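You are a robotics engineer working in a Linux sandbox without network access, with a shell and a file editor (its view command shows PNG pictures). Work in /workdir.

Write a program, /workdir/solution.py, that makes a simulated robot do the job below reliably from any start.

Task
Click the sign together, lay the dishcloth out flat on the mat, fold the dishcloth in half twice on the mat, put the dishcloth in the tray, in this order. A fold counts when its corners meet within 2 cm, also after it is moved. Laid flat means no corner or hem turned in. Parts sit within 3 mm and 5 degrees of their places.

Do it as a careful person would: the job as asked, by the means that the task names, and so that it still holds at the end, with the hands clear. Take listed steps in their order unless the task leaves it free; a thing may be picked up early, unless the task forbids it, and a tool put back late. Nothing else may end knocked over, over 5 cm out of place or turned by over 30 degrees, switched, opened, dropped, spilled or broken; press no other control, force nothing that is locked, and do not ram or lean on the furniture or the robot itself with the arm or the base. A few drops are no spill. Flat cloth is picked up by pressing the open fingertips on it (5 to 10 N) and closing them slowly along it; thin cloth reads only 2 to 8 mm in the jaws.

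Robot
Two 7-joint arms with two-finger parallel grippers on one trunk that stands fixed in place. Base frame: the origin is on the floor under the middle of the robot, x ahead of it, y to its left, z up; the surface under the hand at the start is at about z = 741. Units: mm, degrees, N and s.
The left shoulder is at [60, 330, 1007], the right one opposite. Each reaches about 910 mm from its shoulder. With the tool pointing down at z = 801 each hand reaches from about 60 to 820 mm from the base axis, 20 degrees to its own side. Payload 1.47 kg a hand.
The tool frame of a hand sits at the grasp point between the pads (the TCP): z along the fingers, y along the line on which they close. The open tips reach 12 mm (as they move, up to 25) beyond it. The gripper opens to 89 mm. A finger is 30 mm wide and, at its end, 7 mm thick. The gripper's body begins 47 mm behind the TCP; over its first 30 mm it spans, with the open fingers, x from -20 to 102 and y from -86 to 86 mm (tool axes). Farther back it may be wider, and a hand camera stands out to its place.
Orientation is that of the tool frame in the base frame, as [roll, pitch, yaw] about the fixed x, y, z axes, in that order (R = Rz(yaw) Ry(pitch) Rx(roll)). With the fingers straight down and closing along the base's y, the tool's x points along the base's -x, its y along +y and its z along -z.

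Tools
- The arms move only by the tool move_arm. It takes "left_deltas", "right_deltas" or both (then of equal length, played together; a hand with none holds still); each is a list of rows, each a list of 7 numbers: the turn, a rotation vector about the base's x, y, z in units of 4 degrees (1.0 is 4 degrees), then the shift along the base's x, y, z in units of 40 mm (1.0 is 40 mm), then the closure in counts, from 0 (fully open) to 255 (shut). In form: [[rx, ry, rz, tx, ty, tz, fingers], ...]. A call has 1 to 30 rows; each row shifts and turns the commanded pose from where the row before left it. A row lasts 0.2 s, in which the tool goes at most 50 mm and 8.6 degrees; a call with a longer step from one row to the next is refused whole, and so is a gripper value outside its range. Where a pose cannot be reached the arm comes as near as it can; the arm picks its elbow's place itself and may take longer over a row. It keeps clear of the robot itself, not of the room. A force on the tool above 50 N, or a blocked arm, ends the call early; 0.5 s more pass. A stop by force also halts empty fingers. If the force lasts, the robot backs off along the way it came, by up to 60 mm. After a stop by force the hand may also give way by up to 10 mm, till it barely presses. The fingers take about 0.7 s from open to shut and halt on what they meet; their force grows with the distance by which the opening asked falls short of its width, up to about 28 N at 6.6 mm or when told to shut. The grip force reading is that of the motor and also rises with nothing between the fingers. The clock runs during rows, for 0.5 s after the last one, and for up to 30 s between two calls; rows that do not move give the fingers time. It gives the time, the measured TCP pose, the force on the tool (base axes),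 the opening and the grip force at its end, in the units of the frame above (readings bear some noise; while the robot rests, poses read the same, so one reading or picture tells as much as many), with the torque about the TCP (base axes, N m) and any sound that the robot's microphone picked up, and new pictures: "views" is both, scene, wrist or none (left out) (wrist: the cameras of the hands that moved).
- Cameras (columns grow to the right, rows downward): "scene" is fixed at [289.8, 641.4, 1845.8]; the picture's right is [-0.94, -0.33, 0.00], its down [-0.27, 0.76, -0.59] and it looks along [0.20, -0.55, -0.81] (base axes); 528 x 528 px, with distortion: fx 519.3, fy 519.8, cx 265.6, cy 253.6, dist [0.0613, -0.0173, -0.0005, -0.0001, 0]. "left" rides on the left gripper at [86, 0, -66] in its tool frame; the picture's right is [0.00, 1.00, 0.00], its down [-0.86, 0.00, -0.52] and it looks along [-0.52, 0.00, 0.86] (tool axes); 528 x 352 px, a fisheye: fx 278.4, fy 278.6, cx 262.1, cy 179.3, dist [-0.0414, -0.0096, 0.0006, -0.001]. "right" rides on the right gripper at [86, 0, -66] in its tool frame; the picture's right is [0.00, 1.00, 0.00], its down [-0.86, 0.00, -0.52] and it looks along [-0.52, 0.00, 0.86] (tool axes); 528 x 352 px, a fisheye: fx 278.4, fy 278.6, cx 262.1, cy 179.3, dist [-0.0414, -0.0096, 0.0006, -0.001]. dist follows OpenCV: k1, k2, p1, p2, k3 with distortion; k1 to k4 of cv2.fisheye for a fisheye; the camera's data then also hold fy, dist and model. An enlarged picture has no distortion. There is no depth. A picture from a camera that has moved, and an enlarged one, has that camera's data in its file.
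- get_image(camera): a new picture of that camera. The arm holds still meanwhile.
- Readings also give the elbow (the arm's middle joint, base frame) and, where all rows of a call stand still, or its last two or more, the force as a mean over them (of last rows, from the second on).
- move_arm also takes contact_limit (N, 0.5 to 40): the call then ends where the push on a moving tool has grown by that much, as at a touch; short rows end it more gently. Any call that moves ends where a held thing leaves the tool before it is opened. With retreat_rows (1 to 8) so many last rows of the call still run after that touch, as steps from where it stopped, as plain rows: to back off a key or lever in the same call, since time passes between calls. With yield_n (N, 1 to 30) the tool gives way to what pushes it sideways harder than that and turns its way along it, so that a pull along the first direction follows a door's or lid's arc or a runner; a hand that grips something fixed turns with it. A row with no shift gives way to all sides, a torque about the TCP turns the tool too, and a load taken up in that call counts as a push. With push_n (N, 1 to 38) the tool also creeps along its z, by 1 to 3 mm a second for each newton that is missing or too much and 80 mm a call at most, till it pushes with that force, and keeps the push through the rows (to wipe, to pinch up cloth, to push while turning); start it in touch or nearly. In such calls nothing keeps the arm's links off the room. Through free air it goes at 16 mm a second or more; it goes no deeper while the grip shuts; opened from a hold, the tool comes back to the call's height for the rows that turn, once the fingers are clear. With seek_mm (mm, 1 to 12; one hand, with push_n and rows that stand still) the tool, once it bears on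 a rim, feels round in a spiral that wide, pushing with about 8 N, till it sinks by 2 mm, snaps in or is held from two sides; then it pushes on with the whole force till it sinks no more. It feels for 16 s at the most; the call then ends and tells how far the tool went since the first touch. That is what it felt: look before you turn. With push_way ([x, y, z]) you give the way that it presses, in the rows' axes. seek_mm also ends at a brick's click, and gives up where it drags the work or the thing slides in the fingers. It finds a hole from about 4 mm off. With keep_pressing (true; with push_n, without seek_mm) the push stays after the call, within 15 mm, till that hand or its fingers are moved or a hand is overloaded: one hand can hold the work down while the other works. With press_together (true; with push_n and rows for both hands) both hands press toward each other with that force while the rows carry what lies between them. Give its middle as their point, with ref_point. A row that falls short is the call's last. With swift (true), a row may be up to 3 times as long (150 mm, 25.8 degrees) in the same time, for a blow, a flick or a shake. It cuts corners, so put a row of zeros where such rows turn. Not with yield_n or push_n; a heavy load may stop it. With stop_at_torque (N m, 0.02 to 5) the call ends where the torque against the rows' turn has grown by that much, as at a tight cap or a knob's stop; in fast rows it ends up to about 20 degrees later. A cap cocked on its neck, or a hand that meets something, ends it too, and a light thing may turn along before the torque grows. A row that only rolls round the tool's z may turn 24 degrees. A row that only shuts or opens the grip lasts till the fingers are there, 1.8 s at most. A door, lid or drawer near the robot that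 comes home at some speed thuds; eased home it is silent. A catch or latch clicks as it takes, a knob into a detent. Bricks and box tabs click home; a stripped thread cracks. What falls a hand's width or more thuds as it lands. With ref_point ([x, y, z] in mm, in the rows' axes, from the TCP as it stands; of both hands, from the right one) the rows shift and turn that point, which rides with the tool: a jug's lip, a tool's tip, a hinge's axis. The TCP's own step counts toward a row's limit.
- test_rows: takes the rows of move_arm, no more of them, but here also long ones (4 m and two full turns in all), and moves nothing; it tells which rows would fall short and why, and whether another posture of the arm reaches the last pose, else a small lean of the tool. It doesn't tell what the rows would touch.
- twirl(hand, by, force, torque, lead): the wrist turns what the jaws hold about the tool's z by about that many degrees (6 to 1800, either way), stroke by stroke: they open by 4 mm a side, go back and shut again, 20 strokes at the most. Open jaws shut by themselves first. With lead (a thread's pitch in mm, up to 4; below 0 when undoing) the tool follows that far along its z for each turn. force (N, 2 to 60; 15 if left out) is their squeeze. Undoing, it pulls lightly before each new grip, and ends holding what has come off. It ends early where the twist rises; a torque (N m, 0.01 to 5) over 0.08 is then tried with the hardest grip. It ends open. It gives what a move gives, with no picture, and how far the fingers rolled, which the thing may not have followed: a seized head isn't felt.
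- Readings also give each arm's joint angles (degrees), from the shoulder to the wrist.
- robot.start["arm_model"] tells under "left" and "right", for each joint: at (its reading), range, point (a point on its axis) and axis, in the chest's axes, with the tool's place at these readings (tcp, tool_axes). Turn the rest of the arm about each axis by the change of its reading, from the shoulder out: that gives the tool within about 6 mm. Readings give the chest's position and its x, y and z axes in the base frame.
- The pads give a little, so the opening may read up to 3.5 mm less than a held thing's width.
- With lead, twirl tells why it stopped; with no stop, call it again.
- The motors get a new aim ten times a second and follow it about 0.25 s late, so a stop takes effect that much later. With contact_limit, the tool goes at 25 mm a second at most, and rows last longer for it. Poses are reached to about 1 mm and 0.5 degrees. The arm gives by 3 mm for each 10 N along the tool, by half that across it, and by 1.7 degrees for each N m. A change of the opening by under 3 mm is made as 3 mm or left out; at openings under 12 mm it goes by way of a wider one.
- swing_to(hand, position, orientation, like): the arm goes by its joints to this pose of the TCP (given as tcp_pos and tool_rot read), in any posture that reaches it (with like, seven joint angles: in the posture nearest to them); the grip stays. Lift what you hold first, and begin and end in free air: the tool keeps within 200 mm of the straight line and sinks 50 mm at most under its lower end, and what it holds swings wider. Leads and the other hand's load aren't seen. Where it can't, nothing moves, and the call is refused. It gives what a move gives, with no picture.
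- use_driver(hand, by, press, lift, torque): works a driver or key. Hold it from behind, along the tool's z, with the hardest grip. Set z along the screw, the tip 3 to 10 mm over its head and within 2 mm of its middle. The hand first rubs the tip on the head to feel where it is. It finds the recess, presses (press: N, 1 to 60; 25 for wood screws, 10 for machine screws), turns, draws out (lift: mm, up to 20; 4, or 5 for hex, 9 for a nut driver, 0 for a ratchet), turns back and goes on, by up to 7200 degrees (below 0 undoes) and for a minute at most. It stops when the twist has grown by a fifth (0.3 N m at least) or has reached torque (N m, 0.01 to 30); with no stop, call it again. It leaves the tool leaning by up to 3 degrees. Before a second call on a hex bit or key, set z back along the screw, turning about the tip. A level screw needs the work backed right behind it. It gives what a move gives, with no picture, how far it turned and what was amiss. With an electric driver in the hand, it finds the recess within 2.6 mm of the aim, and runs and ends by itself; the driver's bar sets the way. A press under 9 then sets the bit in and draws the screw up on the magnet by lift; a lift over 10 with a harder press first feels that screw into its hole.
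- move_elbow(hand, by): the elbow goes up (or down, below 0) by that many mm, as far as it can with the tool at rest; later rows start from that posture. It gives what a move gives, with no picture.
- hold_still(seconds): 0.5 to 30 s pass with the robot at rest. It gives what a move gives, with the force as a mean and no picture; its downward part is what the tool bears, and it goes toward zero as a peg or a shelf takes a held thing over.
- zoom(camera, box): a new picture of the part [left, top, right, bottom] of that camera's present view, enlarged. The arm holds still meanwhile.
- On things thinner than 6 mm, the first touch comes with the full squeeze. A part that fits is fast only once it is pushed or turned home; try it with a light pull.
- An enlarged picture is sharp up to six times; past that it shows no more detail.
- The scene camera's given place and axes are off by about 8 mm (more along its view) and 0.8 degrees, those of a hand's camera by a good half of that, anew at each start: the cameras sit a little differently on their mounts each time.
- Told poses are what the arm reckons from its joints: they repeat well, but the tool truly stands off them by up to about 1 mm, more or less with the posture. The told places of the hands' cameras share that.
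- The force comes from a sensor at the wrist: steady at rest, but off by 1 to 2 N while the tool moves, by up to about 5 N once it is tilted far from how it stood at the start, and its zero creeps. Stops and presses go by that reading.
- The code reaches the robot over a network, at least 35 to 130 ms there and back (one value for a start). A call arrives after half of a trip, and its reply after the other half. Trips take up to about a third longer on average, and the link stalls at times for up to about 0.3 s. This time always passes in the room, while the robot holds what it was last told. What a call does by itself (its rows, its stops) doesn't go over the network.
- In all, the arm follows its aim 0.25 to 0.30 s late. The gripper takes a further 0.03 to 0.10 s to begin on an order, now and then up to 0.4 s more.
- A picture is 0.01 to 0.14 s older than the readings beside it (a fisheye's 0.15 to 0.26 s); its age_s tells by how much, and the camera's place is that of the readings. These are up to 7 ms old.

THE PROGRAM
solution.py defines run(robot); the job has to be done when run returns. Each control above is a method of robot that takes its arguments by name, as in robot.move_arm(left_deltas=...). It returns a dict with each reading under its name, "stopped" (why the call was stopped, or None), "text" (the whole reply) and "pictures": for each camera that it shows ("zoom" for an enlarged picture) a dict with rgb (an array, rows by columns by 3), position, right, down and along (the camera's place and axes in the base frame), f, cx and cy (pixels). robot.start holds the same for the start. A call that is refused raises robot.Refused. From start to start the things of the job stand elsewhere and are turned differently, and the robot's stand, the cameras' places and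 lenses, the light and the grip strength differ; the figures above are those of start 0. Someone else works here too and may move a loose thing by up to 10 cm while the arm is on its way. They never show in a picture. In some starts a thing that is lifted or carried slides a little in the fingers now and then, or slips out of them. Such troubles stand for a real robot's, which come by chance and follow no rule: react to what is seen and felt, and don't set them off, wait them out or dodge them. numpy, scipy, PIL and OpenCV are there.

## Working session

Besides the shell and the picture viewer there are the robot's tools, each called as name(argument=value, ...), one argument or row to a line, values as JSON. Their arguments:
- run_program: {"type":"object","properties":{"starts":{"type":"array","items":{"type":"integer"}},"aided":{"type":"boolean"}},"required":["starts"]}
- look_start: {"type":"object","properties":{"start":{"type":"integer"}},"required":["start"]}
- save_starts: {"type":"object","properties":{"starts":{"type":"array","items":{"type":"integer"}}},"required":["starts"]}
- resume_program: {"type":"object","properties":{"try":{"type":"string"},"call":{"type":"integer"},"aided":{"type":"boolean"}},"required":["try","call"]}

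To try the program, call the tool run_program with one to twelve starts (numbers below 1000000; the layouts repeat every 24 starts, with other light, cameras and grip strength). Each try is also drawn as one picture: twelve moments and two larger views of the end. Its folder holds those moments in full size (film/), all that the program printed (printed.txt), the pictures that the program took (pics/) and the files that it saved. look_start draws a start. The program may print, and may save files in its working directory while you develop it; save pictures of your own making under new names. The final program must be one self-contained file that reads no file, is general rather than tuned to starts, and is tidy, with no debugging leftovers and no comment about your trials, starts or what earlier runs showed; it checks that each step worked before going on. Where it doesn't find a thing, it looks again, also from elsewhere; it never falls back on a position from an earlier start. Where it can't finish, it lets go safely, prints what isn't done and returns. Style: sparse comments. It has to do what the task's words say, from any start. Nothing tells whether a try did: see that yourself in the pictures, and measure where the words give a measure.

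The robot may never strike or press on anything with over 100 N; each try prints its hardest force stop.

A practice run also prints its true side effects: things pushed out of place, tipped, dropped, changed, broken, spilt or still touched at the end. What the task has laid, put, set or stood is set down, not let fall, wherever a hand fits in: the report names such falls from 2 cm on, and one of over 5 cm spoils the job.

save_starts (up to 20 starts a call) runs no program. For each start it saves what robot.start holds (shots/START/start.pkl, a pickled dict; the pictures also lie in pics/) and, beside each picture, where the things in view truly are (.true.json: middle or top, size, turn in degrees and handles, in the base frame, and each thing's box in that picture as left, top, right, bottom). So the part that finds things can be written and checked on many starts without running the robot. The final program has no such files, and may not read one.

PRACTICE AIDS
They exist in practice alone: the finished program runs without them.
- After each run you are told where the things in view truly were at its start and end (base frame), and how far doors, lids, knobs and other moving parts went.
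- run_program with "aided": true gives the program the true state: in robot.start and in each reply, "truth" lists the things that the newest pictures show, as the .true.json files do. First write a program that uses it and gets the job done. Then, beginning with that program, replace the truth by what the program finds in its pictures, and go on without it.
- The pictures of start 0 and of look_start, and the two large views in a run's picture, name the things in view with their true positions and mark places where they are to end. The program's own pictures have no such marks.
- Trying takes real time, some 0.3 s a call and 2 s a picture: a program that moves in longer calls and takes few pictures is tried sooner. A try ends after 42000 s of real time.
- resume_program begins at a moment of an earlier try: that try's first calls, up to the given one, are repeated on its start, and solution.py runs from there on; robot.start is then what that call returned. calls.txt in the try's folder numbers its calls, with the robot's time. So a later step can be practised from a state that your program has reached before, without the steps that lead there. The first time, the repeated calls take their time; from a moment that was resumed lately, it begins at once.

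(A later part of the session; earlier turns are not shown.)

View /workdir/tmp/a.png

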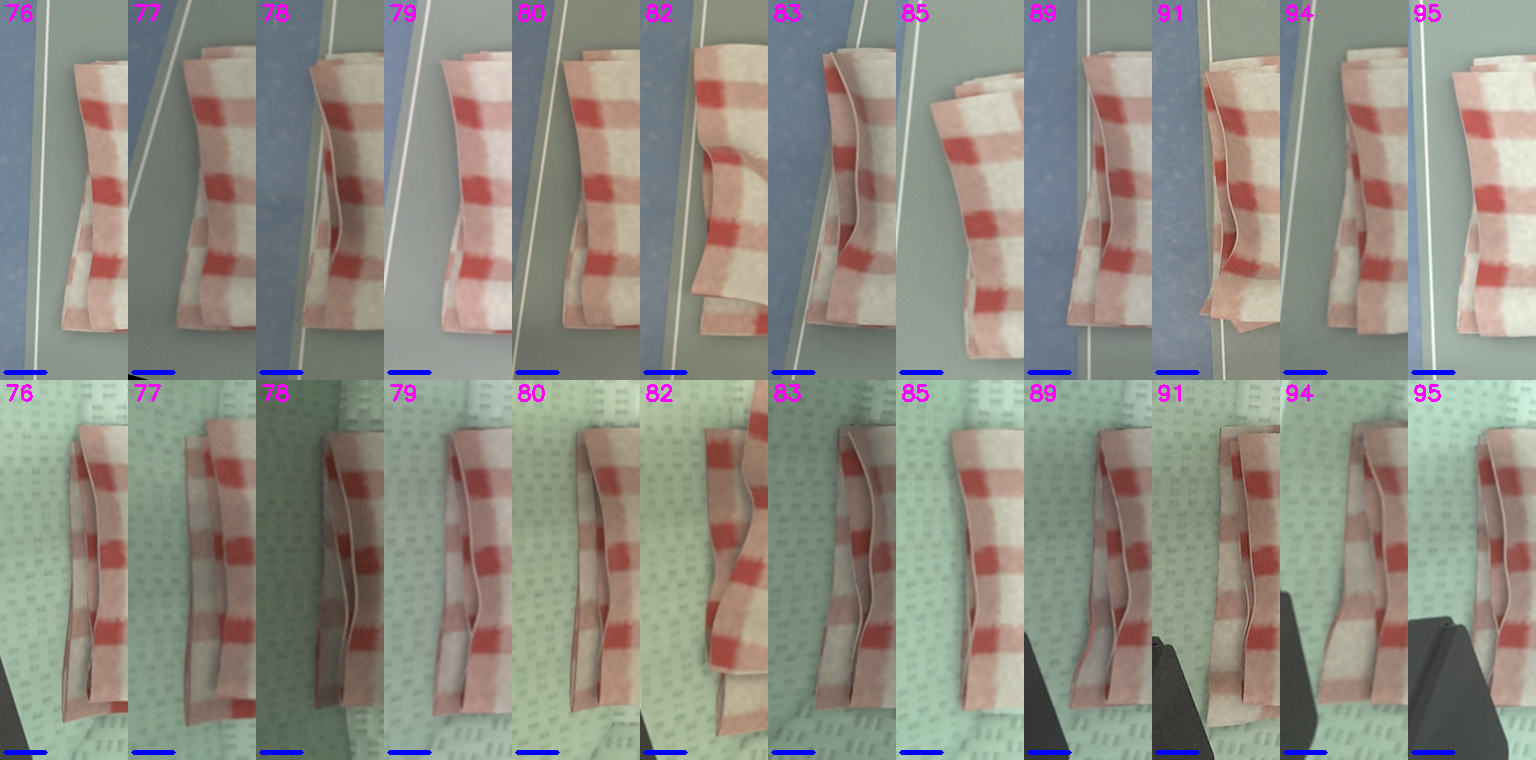

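```bash
cd /workdir && cat src/dbg.py && cat fin.sh && cat src/i_fold.py
```

```text
# ======== development only
import pickle, time
np.set_printoptions(precision=2, suppress=True, linewidth=200)
LOG = []; CAP=1300; VERBOSE=False
_call = Rig.call
def _logged(self, control, **a):
    if len(LOG)>CAP: raise Hopeless("call cap")
    r = _call(self, control, **a); LOG.append(r)
    if r.get('stopped') and 'contact_limit' not in a and 'left the tool' not in r['stopped']:
        dbg2('STOP', r['stopped'][:150], *[(s[0], r[s+'_tcp_pos'], r[s+'_tool_rot'], r[s+'_ft_force'], r[s+'_wrist_torque'], np.round(r[s+'_joint angles']).tolist()) for s in ('left','right')])
    return r
Rig.call = _logged
def show(h, tag=''):
    r = h.rig.reading; s = h.side
    extra = ' / '.join(l for l in r['text'].split('\n') if l and not l.startswith(('left_', 'right_', 'chest', 'time', 'left joints', 'right joints')))
    print(tag, '#%d' % len(LOG), 't', r['time'], s[0], r[s + '_tcp_pos'], r[s + '_tool_rot'], 'F', r[s + '_ft_force'], 'T', r[s + '_wrist_torque'], 'w', r[s + '_gripper_width'], 'q', np.round(r[s + '_joint angles']).astype(int).tolist(), extra)
def truth(rig, name, say=True):
    for r in LOG[::-1] + [rig.robot.start]:
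        t = [t for t in r.get('truth') or [] if t['name'] == name]
        if t:
            if say: print('  T', name, [(k.get('centre', k.get('top')), k.get('yaw'), k.get('tilt'), k.get('foot_top_z')) for k in t])
            return t
def dzoom(h, P, size):
    p, R = h.p, h.R
    Q = np.array([[0, 1, 0], [-.8567, 0, -.5158], [-.5158, 0, .8567]]) @ (R.T @ (P - p) - [86, 0, -66])
    r = np.hypot(Q[0], Q[1]) + 1e-9; th = np.arctan2(r, Q[2]); d = th * (1 - .0414 * th ** 2)
    u = 278 * d * Q[:2] / r + [264, 176]; hw = min(174, size / 2 / norm(Q) * 278); u = np.clip(u, hw, [528 - hw, 352 - hw])
    return h.rig.call('zoom', camera=h.side, box=[int(u[0] - hw), int(u[1] - hw), int(u[0] + hw), int(u[1] + hw)])['pictures']['zoom']
def dlook(P, yaw, elev, dist):
    R = tool(yaw, 90 - elev + 31)
    return np.array(P) - R @ [-.5158, 0, .8567] * dist - R @ [86, 0, -66], R
def nextcfg():
    import fcntl; lock=open('/workdir/dev/lock','w'); fcntl.flock(lock,fcntl.LOCK_EX)
    L = open('/workdir/dev/cfgs.txt').read().strip().split('\n'); open('/workdir/dev/cfgs.txt', 'w').write('\n'.join(L[1:]) + '\n'); print('CFG', L[0]); return eval('dict(%s)' % L[0])
def true_part(t):
    cls={'sign foot':Foot,'sign post':Post,'card frame':Frame,'offer card':Card,'header clip':Clip}[t['name']]
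    R=turn(Z,t['yaw'])
    if cls is Post and t['tilt']>45: R=R@turn(Y,90)
    if cls is Card: R=R@turn(X,-t['tilt'])
    q=cls(np.zeros(3),R); q.place(np.array(t['centre'],float)-R[:,2]*q.height/2,R)
    if cls in (Foot,Frame) and q.p[2]<745: q.place(at(q.p,TABLE),R)
    return q
def true_scene(rig,T):
    M=np.array(T['mat'][0]['top']); F=at(M+[225,100,0],740)
    rig.parts=[Foot(F,turn(Z,-90))]+[true_part(t) for n in ('sign post','card frame','offer card','header clip') for t in T[n]]
    c=T['offer card'][0]; rig.fixtures['block']=[Box(at(np.array(c['centre'])-heading(c['yaw']+90)*1.5,TABLE+10),turn(Z,c['yaw']),(76,28,20))]
    t=T['show tray'][0]; rig.tray=Box(at(t['top'],772),turn(Z,t['yaw']+90),(412,280,64)); rig.fixtures['tray']=walls(rig.tray)
    t=T['leaflet'][0] if 'leaflet' in T else dict(centre=F+[185,30,0],yaw=-90)
    c=np.array(t['centre'],float); R=turn(Z,t['yaw'])
    rig.fixtures['leaflet']=[Box(at(c,873)+R@[0,s*46,0],R@turn(X,s*19),(420,10,282)) for s in (1,-1)]
    return M
_measure=measure; SHOTS=[]; KEEP=False; KEEP_HUNT=True; MUTE=None
def measure(rig,part,views,*a,**k):
    p0,R0=part.centre,part.R; before=part.pose; s=_measure(rig,part,views,*a,**k)
    if KEEP: pickle.dump(dict(name=part.name,before=before,after=part.pose,held=bool(part.holder),a=a,k=k,screens=[(b.centre,b.R,b.half*2) for b in screens(rig,part)],views=[({**v.picture,'rgb':cv2.imencode('.png',v.picture['rgb'])[1]},v.p,v.R,v.width,v.mount) for v in views]),open('m%03d.pkl'%len(SHOTS),'wb'))
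    if MUTE is not None: MUTE.append(s)
    else: (dbg if s<.62 or norm(part.centre-p0)>3.5 else dbg2)('  meas m%d'%len(SHOTS),part.name,'sup %.2f'%s,part.centre.round(1),'d',(part.centre-p0).round(1),turn_between(R0,part.R).round(1))
    for v in views:
        im=(255*(v.rgb/255)**.7).astype(np.uint8); pts=np.vstack([outline(v,placed(m.look()[0],*m.pose),screens(rig,m),2)[0] for m in rig.parts if m.stands_on(part)])
        for u in v.project(pts): cv2.circle(im,tuple((u*8).round().astype(int).tolist()),11,(0,255,0),-1,shift=3)
        cv2.putText(im,'%d %s %.2f'%(len(LOG),part.name,s),(5,30),0,1,(255,0,255),2); cv2.imwrite('m%03d.jpg'%len(SHOTS),im[...,::-1]); SHOTS.append(0)
    return s
def all_truth(rig):
    T={}
    for r in [rig.robot.start]+LOG:
        for t in r.get('truth') or []: T.setdefault(t['name'],{})[tuple(np.round(np.array(t.get('centre',t.get('top')))/30)) if 'post' in t['name'] else 0]=t
    return {k:list(v.values()) for k,v in T.items()}

def dbg2(*a): print('#%d'%len(LOG),*a,file=open('log.txt','a'))
def dbg(*a): dbg2(*a); QUIET or print('#%d'%len(LOG),*a)
QUIET=True
def _failed(self,*a):
    import traceback; dbg2('FAILED',*a,'<',' '.join(f.name for f in traceback.extract_stack()[-2:-7:-1])); Exception.__init__(self,*a)
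Failed.__init__=_failed
_rec=recognise
def recognise(rig,part,eye):
    global MUTE
    MUTE=[]; ok=_rec(rig,part,eye); (dbg2 if ok else dbg)(' rec m%d'%len(SHOTS),part.name,ok,np.round(MUTE,2),part.centre.round()); MUTE=None
    return ok
def corners_true(rig,fresh=False):
    if fresh: rig.call('get_image',camera='scene')
    t=truth(rig,'dishcloth',False)
    return np.array(t[0]['own_corners'])[ORDER or [0,1,2,3]] if t else np.zeros((4,3))
def spread(C): return max(norm(a-c) for a in C for c in C)
def fmt(a): return str(np.round(a).astype(int).tolist()).replace(' ','')
ORDER=[]
def report(rig,cloth,tag):
    C=corners_true(rig,True); M=rig.mat[0]; head='%s m%.2f a%.2f yaw %.0f'%(tag,cloth.match,cloth.area/cloth.size.prod(),cloth.yaw)
    if not C.any(): return dbg(head)
    dbg2(tag,fmt(C-M))
    if tag in ('open','cover'):
        C0=np.array(truth(rig,'dishcloth',False)[0]['own_corners']); ORDER[:]=[int(((C0-C0.mean(0))@d).argmax()) for d in ((-1,-1,0),(-1,1,0),(1,1,0),(1,-1,0))]
        err=max(min(norm(c[:2]-k[:2]) for k in cloth.corners) for c in C)
        return dbg(head,'at',fmt((cloth.p-M)[:2]),'warp %.0f err %.0f'%(cloth.warp,err),'w',fmt(cloth.widths))
    v=cloth.R[:,0]*np.sign(cloth.R[1,0]); u=np.cross(v,Z)*CFG['way']
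    if tag=='strip': return dbg(head,'B-T left,right',fmt((C[0]-C[1])@np.array([u,v]).T),fmt((C[3]-C[2])@np.array([u,v]).T))
    dbg(head,fmt((C[[0,2,3]]-C[1])@np.array([u,v,Z]).T),'SPREAD %.0f'%spread(C))
def hung(rig,tag,u):
    C=corners_true(rig,True); w=[float(h.width) for h in rig.hands if h.opening==0]
    if not C.any(): return dbg(tag,w)
    if spread(C)>200: return dbg(tag,fmt((C[0]-C[1])@np.array([u,-Z]).T),fmt((C[3]-C[2])@np.array([u,-Z]).T),w)
    u=u*np.sign((truth(rig,'dishcloth',False)[0]['centre']-C.mean(0))@u); dbg(tag,fmt((C[[0,2,3]]-C[1])@np.array([u,-Z]).T),'S%.0f'%spread(C),w)
def recall(robot):
    p=[t for t in robot.start['truth'] if t['name']=='dishcloth'][0]['centre']
    for n in range(24):
        for f in __import__('glob').glob('/workdir/shots/%d/pics/*.true.json'%n):
            j=__import__('json').load(open(f)); j=j if isinstance(j,list) else next(v for v in j.values() if isinstance(v,list))
            if any(t['name']=='dishcloth' and norm(np.subtract(t['centre'],p))<2.5 for t in j):
                rig=restore(robot,sorted(__import__('glob').glob('/workdir/states/%d.pkl'%(72+n)))[0]); fake_sign(rig); rig.layout=72+n; return rig
def keep(rig,name='state.pkl'):
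    pickle.dump(dict(tray=(rig.tray.centre,rig.tray.R,rig.tray.half*2),mat=rig.mat,low=rig.low,high=rig.high,fixtures={k:[(b.centre,b.R,b.half*2) for b in v] for k,v in rig.fixtures.items()},parts=[(q.name,q.pose) for q in rig.parts],mounts=[h.eye.mount for h in rig.hands]),open(name,'wb'))
def restore(robot,path):
    st=pickle.load(open(path,'rb')); rig=Rig(robot); rig.mat,rig.low,rig.high=st['mat'],st['low'],st['high']
    rig.fixtures={k:[Box(*b) for b in v] for k,v in st['fixtures'].items()}
    if len(rig.fixtures['tray'])==1: rig.tray=rig.fixtures['tray'][0]
    else: rig.tray=Box(*st['tray'])
    rig.fixtures['tray']=walls(rig.tray)
    rig.parts=[{'foot':Foot,'post':Post,'frame':Frame,'card':Card,'clip':Clip}[n](*pose) for n,pose in st['parts']]
    for h,m in zip(rig.hands,st['mounts']): h.eye.mount,h.eye.landmark=m,at(rig.parts[0].p,TABLE)
    return rig
def fake_sign(rig):
    f=rig.all(Foot)[0]; rig.fixtures['sign']=[Box(f.p+Z*85,f.R,(96,22,170))]
CFG=dict(ps=0,up=1,Hs=130,ln=-22,film=0,snap=0,hd=0,iron=8,w0=45,pn=6,bite=25,sh=3.5,zb=7,d1=17,pull=0,way=-1,H=105,dx=62,gx=65,px=530,al=12,v=12,so=-3)
def peek(rig,tag,zoom=None):
    C=corners_true(rig,True); dbg(tag,fmt(C-rig.mat[0]),'spread %.0f'%spread(C) if spread(C)<100 else '')
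    return C
def shot(rig,tag):
    if not CFG['pics']: return
    peek(rig,tag); pic=LOG[-1]['pictures']['scene']; v=View(pic,Z,np.eye(3),0); u=v.project(at(rig.mat[0],800)); u=np.clip(u,110,418)
    rig.call('zoom',camera='scene',box=[int(k) for k in (*(u-110),*(u+110))])
def trace(rig,tag,way,second):
    if second or not CFG['trace']: return
    C=corners_true(rig,True); a,b=rig.left.p,rig.right.p; u=unit(at(a-b,0)); d=(C-(a+b)/2)@u
    dbg2(tag,'hem %.1f'%d.mean(),fmt(d)); CFG.setdefault('hems',[]).append(round(d.mean(),1))
def scene_box(rig,P,hw):
    pic=[r for r in LOG if 'scene' in (r.get('pictures') or {})][-1]['pictures']['scene']; u=np.clip(View(pic,Z,np.eye(3),0).project(P),hw,528-hw)
    return [int(k) for k in (*(u-hw),*(u+hw))]
def laid(rig,tag,u,v):
    C=corners_true(rig,True)
    if not C.any(): return dbg(tag)
    dbg(tag,fmt((C[[0,2,3]]-C[1])@np.array([u,v,Z]).T),'y%.0f'%(C[1]-rig.mat[0])[1])
def QUIETLY(f,*a):
    global QUIET
    q,QUIET=QUIET,True; f(*a); QUIET=q
def sign_report(rig):
    T=rig.call('get_image',camera='scene').get('truth') or []
    f=[t for t in T if t['name']=='sign foot']
    if f: dbg('SIGN',*[t['name'].split()[-1]+fmt(np.subtract(t['centre'],at(f[0]['centre'],0))) for t in T if t['name'] in ('sign post','card frame','offer card','header clip')])
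#!/bin/bash
# final build: src without dbg lines, CFG inlined
cd /workdir; python3 - <<'P'
import glob,re
s=''.join(open(f).read() for f in sorted(glob.glob('src/[a-z]_*.py')))
s=''.join(l for l in s.splitlines(True) if not l.rstrip().endswith('#dbg'))
CFG=eval(re.search(r"CFG=(dict\(.*\))",open('src/dbg.py').read())[1])
s=re.sub(r"CFG\['(\w+)'\]",lambda m:repr(CFG[m[1]]),s)
open('solution.py','w').write(s)
P
python3 -m pyflakes solution.py 2>/dev/null; grep -nE "dbg|CFG|report\(" solution.py


# ---------------------------------------------------------------- folding

END_BITE = 44


def ease(n):
    return (1 - cos(180 * ramp(n))) / 2


def strip_place(rig):
    """Place and direction for the first fold: in easy reach, pointing at the tray, and so far from it that a hand gets at its end."""
    first = rig.mat[0] + X * np.clip(530 - rig.mat[0][0], -30, 30)
    yaw = np.clip(bearing(first - X * 22 - tray_goal(rig.tray, first)), 78, 102)
    places = first + np.outer(range(0, 91, 5), Y)
    shapes = rig.right.shape(places - heading(yaw) * 188 + Z * tip(52), np.tile(tool(yaw - 90), (len(places), 1, 1)), 52)
    return places[np.minimum(rig.clearance(shapes, floor=False), 12).argmax()], yaw


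def tray_goal(tray, p):
    """The point on the tray's long axis, near its middle, that is best reached from p."""
    return tray.centre + tray.R[:, 0] * np.clip((p - tray.centre) @ tray.R[:, 0], -65, 65)


def fold_track(p, R, middle, goal, way, twist, hang=151):
    """Lifts the cloth till it hangs and lays it down, dragging the hem at first so that it trails."""
    lay = polyline([(-hang - 30, hang), (-hang - 15, hang - 20), (60 - hang, hang - 50), (-3, 11), (-2, 10)], 16)
    top = goal - way * (hang + 30)
    centres = ([(middle + Z * hang * t, 0) for t in (0, *ramp(12))]
               + [(middle + (top - middle) * t + Z * hang, t) for t in (*ease(14), 1, 1, 1)]
               + [(goal + way * d + Z * z, 1) for d, z in (*lay, (0, 7))])
    return [(centre + turn(Z, twist * t) @ (p - middle), turn(Z, twist * t) @ R) for centre, t in centres]


def bear_on(hands, push):
    """Presses the open fingertips down and rolls each tool till both its fingers bear alike."""
    idle = [(hand.force, hand.torque) for hand in hands]
    tools = [hand.aim_R for hand in hands]
    for rows in (8, 5, 5, 5, 5):
        together(hands, [[(None, R, None)] * rows for R in tools], push_n=push, push_way=DOWN)
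        axes, levers = [np.cross(R[:, 1], Z) for R in tools], []
        for hand, (force, torque), axis in zip(hands, idle, axes):
            load = hand.force - force
            levers.append((1000 * (hand.torque - torque) @ axis - tip(hand.opening) * load @ hand.R[:, 1]) / max(load[2], 3))
        dbg2('level', np.round(levers))  #dbg
        if np.abs(levers).max() < 4:
            break
        tools = [turn(axis, np.clip(lever, -35, 35) * push / 260) @ R for axis, lever, R in zip(axes, levers, tools)]


def pinch(hands, opening):
    together(hands, [[(None, None, None)] * 3] * len(hands))
    bear_on(hands, 8)
    closing = [(None, None, opening * (1 - t)) for t in ramp(10)] + [(None, None, 0)] * 2
    together(hands, [closing] * len(hands), push_n=8, push_way=DOWN)
    dbg2('pinch', [float(hand.width) for hand in hands])  #dbg
    if min(hand.width for hand in hands) < 1.2:
        together(hands, [[(hand.aim_p + Z * 6, None, w) for w in (20, 40, 50, 50)] for hand in hands])
        rise(hands)
        raise Failed("the cloth was not pinched")


def fold_lengthwise(rig, cloth, place, yaw):
    """Pinches both ends of the middle line, lifts the cloth till it hangs double and lays it down toward the robot."""
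    ends = (cloth.corners[1] + cloth.corners[2]) / 2, (cloth.corners[0] + cloth.corners[3]) / 2
    middle, along = (ends[0] + ends[1]) / 2, unit(ends[0] - ends[1])
    way, choices = heading(yaw + 90), []
    for hand, end in zip(rig.hands, ends):
        p = end - along * hand.sign * 22 + Z * tip(50)
        tracks = [fold_track(p, tool(bearing(along) + spin), middle, place + way * 70, way, yaw - bearing(along)) for spin in (0, 180)]
        choices.append(stances(hand, tracks, 50, marks=12))
    pair = best_pair(*choices)
    hands = approach(pair, 50)
    pinch(hands, 50)
    together(hands, [[(p, R, None) for p, R in stance.track[1:]] for stance in pair])
    dbg2('held', [float(h.width) for h in hands])  #dbg
    together(hands, [[(hand.aim_p + way * w / 2, None, w) for w in (10, 20, 30, 40, 50, 50)] for hand in hands])
    rise(hands)


def scoop(stance, outward, bite, thickness):
    """Takes all layers at an edge: one finger holds them down while the other, bearing on the mat, sweeps them up."""
    hand, opening, R, axis = stance.hand, bite + 8, stance.track[0][1], np.cross(outward, Z)
    roll, push = np.degrees(thickness / (opening + 7)), 11
    approach([stance], opening)
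    hand.play(hand.line(R=turn(axis, -roll) @ R) + [(None, None, None)] * 3)
    force, torque = hand.force, hand.torque
    for _ in range(5):
        together([hand], [[(None, turn(axis, -roll) @ R, None)] * 6], push_n=push)
        load = hand.force - force
        miss = 0.08 * (opening + 7) - (1000 * (hand.torque - torque) @ axis - tip(opening) * load @ outward) / max(load[2], 3)
        dbg2('miss %.1f roll %.2f' % (miss, roll), hand.p, load)  #dbg
        if abs(miss) < 4:
            break
        roll += np.clip(miss, -20, 20) * push / 220
    start = hand.aim_p
    sweep = [(start - outward * opening / 2 * t, turn(axis, -roll - 2.2 * t) @ R, opening * (1 - t)) for t in ramp(10)]
    together([hand], [sweep + [(None, None, 0)] * 6], push_n=push)
    low = hand.aim_p
    w = float(hand.width)  #dbg
    together([hand], [hand.line(low + Z * 30 - outward * 3, R, step=8) + [(None, None, None)] * 2])
    dbg('scoop', w, float(hand.width))  #dbg
    if not 2.65 < hand.width < 20:
        together([hand], [hand.line(low + Z * 10, step=8) + [(low + Z * 10 + outward * w / 2, None, w) for w in range(14, 85, 14)]])
        rise([hand])
        raise Failed("not all layers of the cloth were taken")


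def flip_track(p, R, along, goal, pull):
    """Draws the scooped end back and carries it over; there one finger stays put while the end unrolls, then brushes over it."""
    lifted = p + along * (END_BITE / 2 + 7) + Z * 30
    begin = lifted - along * (pull + min(21, 3 * pull))
    end = goal - along * (END_BITE + CFG['d1']) + Z * (16 + tip(0))
    drag = [lifted + (begin - lifted) * t for t in ease(8)]
    arc = [begin + (end - begin) * s + Z * 120 * sin(180 * t) for s, t in zip(ease(28), ramp(28))]
    release = [end + along * w / 2 for w in (12, 20, 30, 40, 50, 60, 70, 70)]
    brush = [end + along * (35 + d) - Z * z for d, z in polyline([(0, 0), (10, 9), (42, 9), (54, 0)], 9)]
    return [(q, R) for q in (p, *drag, *arc, *release, *brush)]


def far_end(hand, place):
    """The strip's left end, which the camera of the lifting hand sees near the given place."""
    stub = Cloth(bare_chart(hand.rig, [hand.eye.wide()], place[1] - 110), (110, 141))
    dbg('far', hand.side, round(float(stub.match), 2), stub.yaw, fmt(stub.end(1) - place))  #dbg
    return stub.end(1) if stub.match > 0.6 and norm(stub.end(1) - place) < 30 else place


def fold_across(rig, strip):
    """Scoops up the right end, draws the strip onto the mat and turns that end over onto the other; returns where the cloth then lies."""
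    along, across, end = strip.R[:, 0], strip.R[:, 1], strip.end(1)
    p = strip.end(-1) + along * (END_BITE / 2 - 4) + Z * (tip(END_BITE + 8) + 2)
    pull = np.clip((end - rig.mat[0]) @ along - 205, 0, 70)
    end = end - along * pull
    tracks = [flip_track(p, tool(bearing(along) + spin), along, end, pull) for spin in (90, -90)]
    stance = easiest([stance for hand in rig.hands for stance in stances(hand, tracks, END_BITE + 8, marks=16)])
    hand = stance.hand
    scoop(stance, -along, END_BITE, 2.2)
    overrun = 8 * (hand.width < 4.55)  # a thin pleat unrolls farther than a thick one
    together([hand], [[(p, R, None) for p, R in stance.track[1:23]]])
    QUIETLY(laid, rig, 'top %.0f' % pull, np.cross(Z, along), along)  #dbg
    shift = along * ((far_end(hand, end) - end) @ along - overrun) + across * (0.14 * pull - 3.5)
    openings = [None] * 14 + [12, 20, 30, 40, 50, 60] + [70] * 20
    rows = [(p + shift * min(1, i / 8), R, w) for i, ((p, R), w) in enumerate(zip(stance.track[23:], openings))]
    for phase in (rows[:14], rows[14:22], rows[22:]):
        together([hand], [phase])
        QUIETLY(laid, rig, {id(rows[0]): 'down', id(rows[14]): 'open'}.get(id(phase[0]), 'brushed'), np.cross(Z, along), along)  #dbg
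    rise([hand])
    return end + shift - along * 100


def spine(quarter):
    """The middle of the second crease, in the cloth's frame."""
    return np.array([quarter.edge(0, -1, -3, 25), -3])


def pat(rig, quarter, local, push):
    """Presses the shut fingertips on a place of the folded cloth, which flattens its bends there."""
    p = quarter.point(local) + Z * (tip(0) + 22)
    tracks = [[(p - Z * down, tool(quarter.yaw + spin)) for down in (0, 18)] for spin in (90, -90)]
    hands = approach([easiest([stance for hand in rig.hands for stance in stances(hand, tracks, 0, marks=2)])], 0)
    together(hands, [hands[0].line(p - Z * 12, step=3)])
    together(hands, [[(None, None, None)] * 12], push_n=push, push_way=DOWN)
    rise(hands)


def smooth(rig, quarter):
    """Flattens the corners, which the grip has left bent, and the spine, where the next grip goes."""
    pat(rig, quarter, quarter.corner((1, -1)) + (-14, 14), 6)
    pat(rig, quarter, spine(quarter) + (7, 0), 8)


# ---------------------------------------------------------------- putting the cloth away

def see_tray(rig):
    """Places the tray afresh and returns a chart of it."""
    rig.left.park()
    tray = rig.tray
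    views = [view for d in (-70, 70) for view in look_down(rig.right, at(tray.centre, TABLE) + tray.R[:, 0] * d)]
    views = views or look_down(rig.right, at(tray.centre, TABLE) + (-60, 90, 0))
    if not views:
        raise Failed("no camera can be brought over the tray")
    find_tray(rig, Chart(views))
    return Chart(views, rig.tray.centre - (210, 130, 0), rig.tray.centre + (210, 130, 0))


def ways_over(tray, p, outward):
    """Tracks that draw the cloth by its spine over the tray's rim and lay it on the floor behind.

    On the way the fingers point ahead, which leaves the top layer slack, so that the rim does not shift it.
    """
    across = tray.R[:, 1]
    goal = tray_goal(tray, p)
    ahead, length = unit(at(goal - p, 0)), norm(at(goal - p, 0))
    rim = length - 137 / abs(ahead @ across)
    way = polyline([(0, 30), (max(5, rim - 130), 35), (max(10, rim - 50), 105), (rim + 130, 105), (length + 62, 24)], 12)
    for spin, lean in itertools.product((90, -90), (36, 28, 20, 12)):
        R, axis, twist = tool(bearing(outward) + spin), np.cross(Z, ahead), wrap(bearing(ahead) - bearing(outward))
        track = []
        leans = np.r_[-22 * np.minimum(1, np.arange(1, len(way) - 1) / 7), (lean + 22) * ramp(14) - 22]
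        for i, ((s, z), leaning) in enumerate(zip([*way, *way[-1:].repeat(12, 0)], leans)):
            now = turn(axis, leaning) @ turn(Z, twist * min(1, (i + 1) / 10)) @ R
            track.append((at(p, MAT) + ahead * s + Z * z - now[:, 2] * tip(0), now))
        parted = track[-1][0] + turn(axis, lean) @ -ahead * 14
        leaving = [(parted + ahead * 35 * t + Z * 60 * t * t, now) for t in ramp(8)]
        yield [(p, R), *track, *leaving], (45 - lean) / 3


def put_away(rig, quarter, bite):
    """Scoops up the spine, which lies toward the tray, and draws the cloth in."""
    hand, outward = rig.right, -quarter.R[:, 0]
    p = quarter.point(spine(quarter)) - outward * (bite / 2 - 4) + Z * (tip(bite + 8) + 2)
    tracks, drawbacks = zip(*ways_over(rig.tray, p - outward * (bite / 2 + 7) + Z * 30, outward))
    stance = easiest(stances(hand, [[(p, track[0][1]), *track] for track in tracks], 34, np.array(drawbacks), 24))
    dbg2('way', stance.cost.round(1), stance.track[-1][1][:, 2], 'heading %.0f' % bearing(stance.track[-9][0] - p))  #dbg
    scoop(stance, outward, bite, 3.4)
    rows = [(p, R, None) for p, R in stance.track[2:]]
    laid(rig, 's', np.cross(outward, Z), -outward)  #dbg
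    together([hand], [rows[:-8]])
    QUIETLY(laid, rig, 'c', np.cross(outward, Z), -outward)  #dbg
    up = hand.aim_R[:, 1] * np.sign(hand.aim_R[2, 1])
    together([hand], [[(hand.aim_p + up * (w - 6) / 2, None, w) for w in (14, 22, 34, 34)] + rows[-8:]])
    rise([hand])
    hand.move(at(rig.tray.centre, 960), tool(bearing(hand.aim_R[:, 0])))
```

```bash
cd /workdir && cat src/h_cloth.py && cat src/j_main.py
```

```text
# ---------------------------------------------------------------- seeing the cloth

OPEN, HALF, QUARTER = (400, 282), (400, 141), (200, 141)
CORNERS = np.array([(-1, -1), (1, -1), (1, 1), (-1, 1)])


class Cloth:
    """The cloth's outline as a rectangle of the given size; x runs along it, to the left or away from the robot."""

    def __init__(self, chart, size):
        fabric, ground = chart.layer("cloth", MAT + 1), sum(chart.layer(shade, MAT + 1) for shade in ("mat", "table", "tray"))
        ground = np.minimum(ground, 1)
        mask = largest(grown(grown(grown(fabric > 0.5, 3), -8), 5))
        self.size, self.spots = np.array(size, float), np.c_[chart.grid[mask], np.full(mask.sum(), MAT)]
        self.match, self.p, self.yaw = chart.slab(np.float32(mask) - ground, size, range(-44, 136, 4))
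        fall = np.dstack(np.gradient(cv2.GaussianBlur(np.float32(mask), (0, 0), 1.5)))
        rim = mask & ~grown(mask, -CELL) & grown(ground > 0.5, 8)
        self.rim = (chart.grid[rim] - unit(fall[rim] + 1e-9) * CELL / 2 - self.p[:2]) @ self.R[:2, :2]
        self.corners = np.array([self.point(self.corner(signs)) for signs in CORNERS])

    R = property(lambda self: turn(Z, self.yaw))
    area = property(lambda self: len(self.spots) * CELL ** 2)
    widths = property(lambda self: norm(self.corners[[0, 1]] - self.corners[[3, 2]]))

    @property
    def warp(self):
        """How far the worst corner lies from that of a true rectangle."""
        ideal, seen = (CORNERS * self.size / 2) @ (1, 1j), (self.corners - self.corners.mean(0)) @ (1, 1j, 0)
        return np.abs(seen - ideal * np.exp(1j * np.angle(np.vdot(ideal, seen)))).max()

    def is_neat(self, match=0.88):
        return self.match > match and 0.9 < self.area / self.size.prod() < 1.15

    def point(self, local):
        return at(self.p + self.R[:, :2] @ local, MAT)

    def edge(self, axis, sign, place, reach=40):
        """Where the outline crosses this axis on this side, at a place along the other axis."""
        across, along = self.rim[:, axis], self.rim[:, 1 - axis]
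        near = ((np.abs(across - sign * self.size[axis] / 2) < 25) & (np.abs(along - place) < reach)
                & (np.abs(along) < self.size[1 - axis] / 2 - 14))
        if near.sum() < 8:
            return sign * self.size[axis] / 2
        return least_squares(lambda v: v[0] + v[1] * (along[near] - place) - across[near],
                             (np.median(across[near]), 0), loss="soft_l1").x[0]

    def end(self, sign):
        """The middle of one end of the folded cloth, reckoned from the crease."""
        across = self.edge(1, 1, sign * (self.size[0] / 2 - 35)) - 70
        return self.point((self.edge(0, sign, across, 25), across))

    def corner(self, signs):
        return np.array([self.edge(axis, signs[axis], signs[1 - axis] * self.size[1 - axis] / 2, 90) for axis in (0, 1)])

    def trace_corners(self, yaw):
        """Takes the outline's own tips for those corners that a rectangle at about this angle misses."""
        tips = self.spots[(self.spots @ turn(Z, yaw)[:, :2] @ CORNERS.T).argmax(0)]
        self.corners = np.where(norm(self.corners - tips)[:, None] < 16, self.corners, tips)

    def twist(self, i, yaw):
        """How far a corner points away from where it would in a flat cloth at this angle; nothing if that is little."""
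        around = self.spots[norm(self.spots - self.corners[i]) < 90]
        twist = wrap(bearing(self.corners[i] - around.mean(0)) - bearing(CORNERS[i]) - yaw)
        return twist * (abs(twist) > 12)


def look_down(hand, place):
    """A list with a wide picture of this place from above; it is empty if the hand cannot get there."""
    spots = hand.eye.vantages(place, (0, hand.outward(place)), (31, 40, 50), (400,), 12)
    hand.grip(89)
    for spot in sorted(spots, key=lambda spot: spot[3] + 10 * spot[1][2, 2] + 4 * abs(spot[1][1, 0]))[:2]:
        with contextlib.suppress(Failed):
            hand.go(*spot[:3])
            return [hand.eye.wide()]
    return []


def bare_chart(rig, views, rightmost=-np.inf):
    if not views:
        raise Failed("no camera can be brought over the cloth")
    chart = Chart(views, np.maximum(rig.low - 12, (-np.inf, rightmost)), rig.high)
    mask_known(rig, chart)
    return chart


def see_cloth(rig, centre, size):
    """Measures the cloth in a picture by each hand."""
    views = []
    for hand in rig.hands:
        hand.other.park()
        views += look_down(hand, centre + Y * hand.sign * size[0] / 5)
    return Cloth(bare_chart(rig, views), size)


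# ---------------------------------------------------------------- laying the cloth out

Stance = collections.namedtuple("Stance", "cost hand track posture bodies")


def lead(R):
    """The way back from a touch: straight up, or along the tool if that leans far."""
    return np.where(R[..., 2:, 2] < -0.9, Z, -R[..., 2])


def stances(hand, tracks, opening, drawbacks=0, marks=7, ignore=(), least=4):
    """Those tracks of poses that the arm can follow, the easiest first."""
    marks = np.linspace(0, len(tracks[0]) - 1, marks).astype(int)
    p, R = (np.array([[track[i][k] for track in tracks] for i in marks]) for k in (0, 1))
    first, worst = hand.chain.postures(p[0] + lead(R[0]) * 60, R[0])
    q, bodies = first, []
    for pose in zip(p, R):
        q, strain = hand.chain.solve(*pose, q, relax=6)
        worst = np.maximum(worst, strain)
        bodies.append(hand.body(q, opening))
    bodies = np.stack(bodies, 1)
    gap = hand.rig.clearance(np.concatenate([hand.body(first, opening)[:, None], bodies], 1), ignore, floor=False).min(1)
    cost = worst + np.maximum(0, 25 - gap) / 3 + drawbacks
    return [Stance(cost[i], hand, tracks[i], first[i], bodies[i]) for i in cost.argsort() if worst[i] < 15 and gap[i] > least]


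def easiest(choices):
    if not choices:
        raise Failed("the hand cannot reach the cloth")
    return min(choices, key=lambda stance: stance.cost)


def best_pair(lefts, rights, apart=45):
    """The easiest two stances in which the arms keep apart."""
    for pair in sorted(itertools.product(lefts, rights), key=lambda pair: pair[0].cost + pair[1].cost)[:1500]:
        a, b = (stance.bodies[:, stance.bodies[0, :, 3] > 10] for stance in pair)
        if (norm(a[:, :, None, :3] - b[:, None, :, :3]) - a[:, :, None, 3] - b[:, None, :, 3]).min() > apart:
            return pair
    raise Failed("the hands cannot reach the cloth")


def together(hands, tracks, **options):
    """Plays the tracks to their ends; cloth that merely brushes past open fingers is no reason to stop."""
    rig = hands[0].rig
    while tracks[0]:
        stopped = rig.play(dict(zip(hands, tracks)), **options)
        if stopped and ("left the tool" not in stopped or all(track[0][2] is None and hand.opening == 0
                                                              for hand, track in zip(hands, tracks))):
            raise Failed(stopped)
        tracks = [track[max(1, rig.rows_played - 2 * bool(stopped)):] for track in tracks]


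def approach(chosen, opening):
    """Brings the hands to just above the beginnings of their tracks."""
    hands = [stance.hand for stance in chosen]
    order = sorted(chosen, key=lambda stance: stance.hand.sign * stance.track[0][0][1])
    order[0].hand.other.park()
    for stance in order:
        p, R = stance.track[0]
        stance.hand.grip(opening)
        stance.hand.go(p + lead(R) * 60, R, stance.posture)
    together(hands, [[(stance.track[0][0] + lead(stance.track[0][1]) * back, None, None) for back in (40, 22, 10, 5, 5)] for stance in chosen])
    return hands


def rise(hands, way=Z):
    together(hands, [[(hand.aim_p + way * back, None, None) for back in (8, 20, 40, 65, 90)] for hand in hands])


def pressings(hand, way, places):
    """Stances for pressing on one of these places of the cloth (along, across, drawback) as it goes its way."""
    tracks, drawbacks = [], []
    for (along, across, drawback), spin, tilt in itertools.product(places, range(0, 360, 45), (0, 22)):
        tips = [at(pose, MAT) + turn(Z, pose[2]) @ (along, across, 0) for pose in way]
        tools = [tool(pose[2] + spin, tilt) for pose in way]
        if min(p[0] for p in tips) > hand.rig.low[0] + 36:
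            tracks.append([(p - R[:, 2] * tip(45) + Z * 15 * sin(tilt), R) for p, R in zip(tips, tools)])
            drawbacks.append(drawback + tilt / 3)
    return stances(hand, tracks, 45, np.array(drawbacks)) if tracks else []


def slide(chosen, opening=45):
    """Draws what lies under the fingertips along."""
    hands = approach(chosen, opening)
    press = dict(push_n=6, push_way=DOWN)
    together(hands, [[(None, None, None)] * 5 for _ in hands], **press)
    together(hands, [[(at(p, stance.hand.aim_p[2]), R, None) for p, R in stance.track] for stance in chosen], **press)
    rise(hands, lead(hands[0].aim_R))


def uncover(rig):
    """Draws the cloth back from the parts, as far as it can hang over the table's edge without sliding off."""
    if rig.uncovered:
        return
    cloth = see_cloth(rig, rig.mat[0] + Y * 350, OPEN)
    report(rig, cloth, 'cover')  #dbg
    far = (cloth.corners[1] + cloth.corners[2]) / 2
    pull = min(85, far[0] - rig.low[0] - 250)
    if pull > 20 and abs(cloth.yaw) < 40:
        way = np.linspace(at(cloth.p, cloth.yaw), at(cloth.p - X * pull, cloth.yaw), 8)
        choices = []
        for hand in rig.hands:
            sides = hand.sign * np.array([105, 75, 45])
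            alongs = (rig.low[0] + 42 + pull - cloth.p[0] + sides * sin(cloth.yaw)) / cos(cloth.yaw)
            choices.append(pressings(hand, way, list(zip(alongs, sides, (0, 2, 5)))))
        slide(best_pair(*choices))
    rig.uncovered = True
    for part in rig.parts:
        part.confirmed &= norm(part.p - far) > 220


def draw_up(rig, cloth):
    """Draws a cloth that hangs far over the edge onto the table, as far as there is room; tells whether it did."""
    hem = np.linspace(cloth.point((200, -141)), cloth.point((200, 141)), 20)
    pulls = np.arange(0, 150, 5)
    hems = hem + pulls[:, None, None] * cloth.R[:, 0]
    room = (pulls * np.cumprod(rig.clearance(np.insert(hems, 3, 15, axis=2), floor=False) > 0)).max()
    pull = min(room, rig.mat[0][0] + 150 - hem[0, 0])
    dbg('draw up', room, round(pull))  #dbg
    if pull < 25 or abs(cloth.yaw) > 40:
        return False
    way = np.linspace(at(cloth.p, cloth.yaw), at(cloth.p + cloth.R[:, 0] * pull, cloth.yaw), 10)
    places = np.array([(164, 105, 0), (164, 70, 2), (135, 105, 4), (135, 70, 6)])
    try:
        pair = best_pair(*(pressings(hand, way, places * (1, hand.sign, 1)) for hand in rig.hands))
    except Failed:
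        return False
    slide(pair)
    return True


def way_round(cloth, centre, yaw):
    """Poses (x, y, yaw) that swing the cloth round its far corner, which first draws back from what stands behind."""
    corner = np.array([200, -141, 0])
    start, end = cloth.p + cloth.R @ corner, centre + turn(Z, yaw) @ corner
    way = []
    for t in np.linspace(0, 1, 2 + int((7 * abs(yaw - cloth.yaw) + norm(end - start)) / 18)):
        shares = (min(1, 2.5 * t), t * t, 0) if start[0] > end[0] else (min(1, 2.5 * t), t, 0)
        now = cloth.yaw + (yaw - cloth.yaw) * t
        way.append(at(start + (end - start) * shares - turn(Z, now) @ corner, now))
    return way


def swing_round(rig, cloth, centre, yaw):
    way = way_round(cloth, centre, yaw)
    pair = best_pair(pressings(rig.left, way, [(160, -105, 0), (125, -105, 3), (160, -60, 3), (165, -10, 6)]),
                     pressings(rig.right, way, [(along, -105, along / 15 + 11) for along in range(-135, 70, 20)]))
    dbg('slide', [(float(s.cost.round(1)), fmt((s.track[0][0] - cloth.p) @ cloth.R)) for s in pair])  #dbg
    slide(pair)


def draw_corners(rig, cloth, pairs, shifts, yaw):
    """Shifts two corners at once, each under one hand; the first pair that the hands can reach is taken."""
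    ways = []
    for i, (corner, shift) in enumerate(zip(cloth.corners, shifts)):
        now = yaw + cloth.twist(i, yaw)
        begin, end = corner - turn(Z, now)[:, :2] @ CORNERS[i] * 36, corner + turn(Z, yaw)[:, :2] @ (shift - CORNERS[i] * 36)
        ways.append(np.linspace(at(begin, now), at(end, yaw), max(8, int(norm(shifts).max() / 12))))
    for pair in pairs:
        with contextlib.suppress(Failed):
            chosen = best_pair(*(pressings(hand, ways[i], [(0, 0, 0)]) for hand, i in zip(rig.hands, pair)))
            dbg('draw', pair, fmt(shifts), 'twist', [round(cloth.twist(i, yaw)) for i in range(4)], [float(s.cost.round(1)) for s in chosen])  #dbg
            break
    else:
        raise Failed("the hands cannot reach the cloth's corners")
    slide(chosen)


def square_up(rig, cloth, centre, yaw):
    """Draws the two corners of one long edge to their places, which pulls the rest straight."""
    misses = CORNERS * OPEN / 2 - ((cloth.corners - centre) @ turn(Z, yaw))[:, :2]
    pairs = sorted(((1, 0), (2, 3)), key=lambda pair: -sum(norm(misses[i]) + misses[i, 1] * CORNERS[i, 1] for i in pair))
    draw_corners(rig, cloth, pairs, misses + CORNERS * (2, 0), yaw)


def widen(rig, cloth, yaw):
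    """Pulls the narrower end taut, which draws a pleat out."""
    pairs = ((0, 3), (3, 0)) if cloth.widths[0] < cloth.widths[1] else ((1, 2), (2, 1))
    draw_corners(rig, cloth, pairs, CORNERS * (0, (OPEN[1] - cloth.widths.min()) / 2 + 10), yaw)


def lay_out(rig, place):
    centre, yaw = rig.mat
    hem = centre + np.linspace((-141, -200, 10), (141, -200, 10), 9)
    goal = centre + Y * np.clip(35 - rig.tray.distance(hem).min(), 0, 14)
    cloth = see_cloth(rig, place, OPEN)
    report(rig, cloth, 'open')  #dbg
    if draw_up(rig, cloth):
        cloth = see_cloth(rig, place, OPEN)
        report(rig, cloth, 'open')  #dbg
    for step, warp in enumerate((6, 6, 6, 6, 7, 7, 8, 10, 12, 14)):
        if norm(cloth.spots.mean(0) - goal) > 150 or cloth.is_neat() and abs(cloth.yaw - yaw - 90) > 20:
            swing_round(rig, cloth, goal, yaw + 90)
        else:
            cloth.trace_corners(yaw + 90)
            report(rig, cloth, 'open')  #dbg
            if (np.abs((cloth.corners - centre) @ turn(Z, yaw))[:, :2] < (160, 226)).all() and cloth.warp < warp:
                return cloth
            if step % 2 == 0 and cloth.widths.min() < 270 and cloth.warp < 30:
                widen(rig, cloth, yaw + 90)
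            else:
                square_up(rig, cloth, goal, yaw + 90)
        cloth = see_cloth(rig, centre, OPEN)
    raise Hopeless("the cloth could not be laid out on the mat")


# ---------------------------------------------------------------- the job

def persist(rig, step, *arguments):
    """Runs a step, which begins by looking, until it has worked."""
    for attempt in range(3):
        try:
            return step(rig, attempt, *arguments)
        except Failed as why:
            print(f"Trying again: {why}.")
            back_off(rig)
    raise Hopeless("it failed three times")


def first_fold(rig, attempt):
    cloth = lay_out(rig, rig.mat[0] + Y * (0 if attempt else 350))
    rig.left_to_do.pop("laying the cloth out", None)
    with contextlib.suppress(Failed):
        see_tray(rig)
    place, yaw = strip_place(rig)
    dbg('place', fmt(place - rig.mat[0]), round(yaw)); ORDER[:] = [ORDER[i] for i in (1, 2, 3, 0)]  #dbg
    fold_lengthwise(rig, cloth, place, yaw)
    return place


def second_fold(rig, attempt, place):
    strip = see_cloth(rig, place, HALF)
    report(rig, strip, 'strip')  #dbg
    if not strip.is_neat(0.88 - 0.03 * attempt):
        raise Failed("the first fold is not neat")
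    return fold_across(rig, strip)


def into_tray(rig, attempt, place):
    see_tray(rig)
    quarter = see_cloth(rig, place, QUARTER)
    report(rig, quarter, 'quarter'); rig.right.eye.zoom(quarter.p, 260)  #dbg
    if not quarter.is_neat(0.88 - 0.03 * attempt):
        raise Failed("the second fold is not neat")
    smooth(rig, quarter)
    quarter = see_cloth(rig, place, QUARTER)
    report(rig, quarter, 'quarter')  #dbg
    rig.left_to_do.pop("folding the cloth", None)
    put_away(rig, quarter, 25 + 3 * attempt)


def check_tray(rig, attempt):
    laid = Cloth(see_tray(rig), QUARTER)
    report(rig, laid, 'tray'); rig.right.eye.zoom(laid.p, 300)  #dbg
    if laid.match < 0.7:
        raise Hopeless("the cloth does not lie folded in the tray")


def withdraw(rig):
    """Sets down whatever is still held and takes the hands away."""
    for hand in rig.hands:
        with contextlib.suppress(Failed):
            if hand.held:
                put_aside(hand)
    for hand in rig.hands * 2:
        with contextlib.suppress(Failed):
            back_off(rig)
            hand.park()


def do_sign(rig):
    build_sign(rig)
    rig.left_to_do.pop("clicking the sign together")


def do_cloth(rig):
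    place = persist(rig, first_fold)
    place = persist(rig, second_fold, place)
    persist(rig, into_tray, place)
    persist(rig, check_tray)
    rig.left_to_do.pop("putting the cloth in the tray")


def run(robot):
    rig = Rig(robot)
    rig.left_to_do = dict.fromkeys(("clicking the sign together", "laying the cloth out", "folding the cloth", "putting the cloth in the tray"))
    try:
        survey(rig)
        do_sign(rig)
        keep(rig); sign_report(rig)  #dbg
        do_cloth(rig)
    except Exception as why:
        print(f"Stopped: {why}.")
    withdraw(rig)
    print(f"Not done: {'; '.join(rig.left_to_do)}." if rig.left_to_do else "Done.")
```

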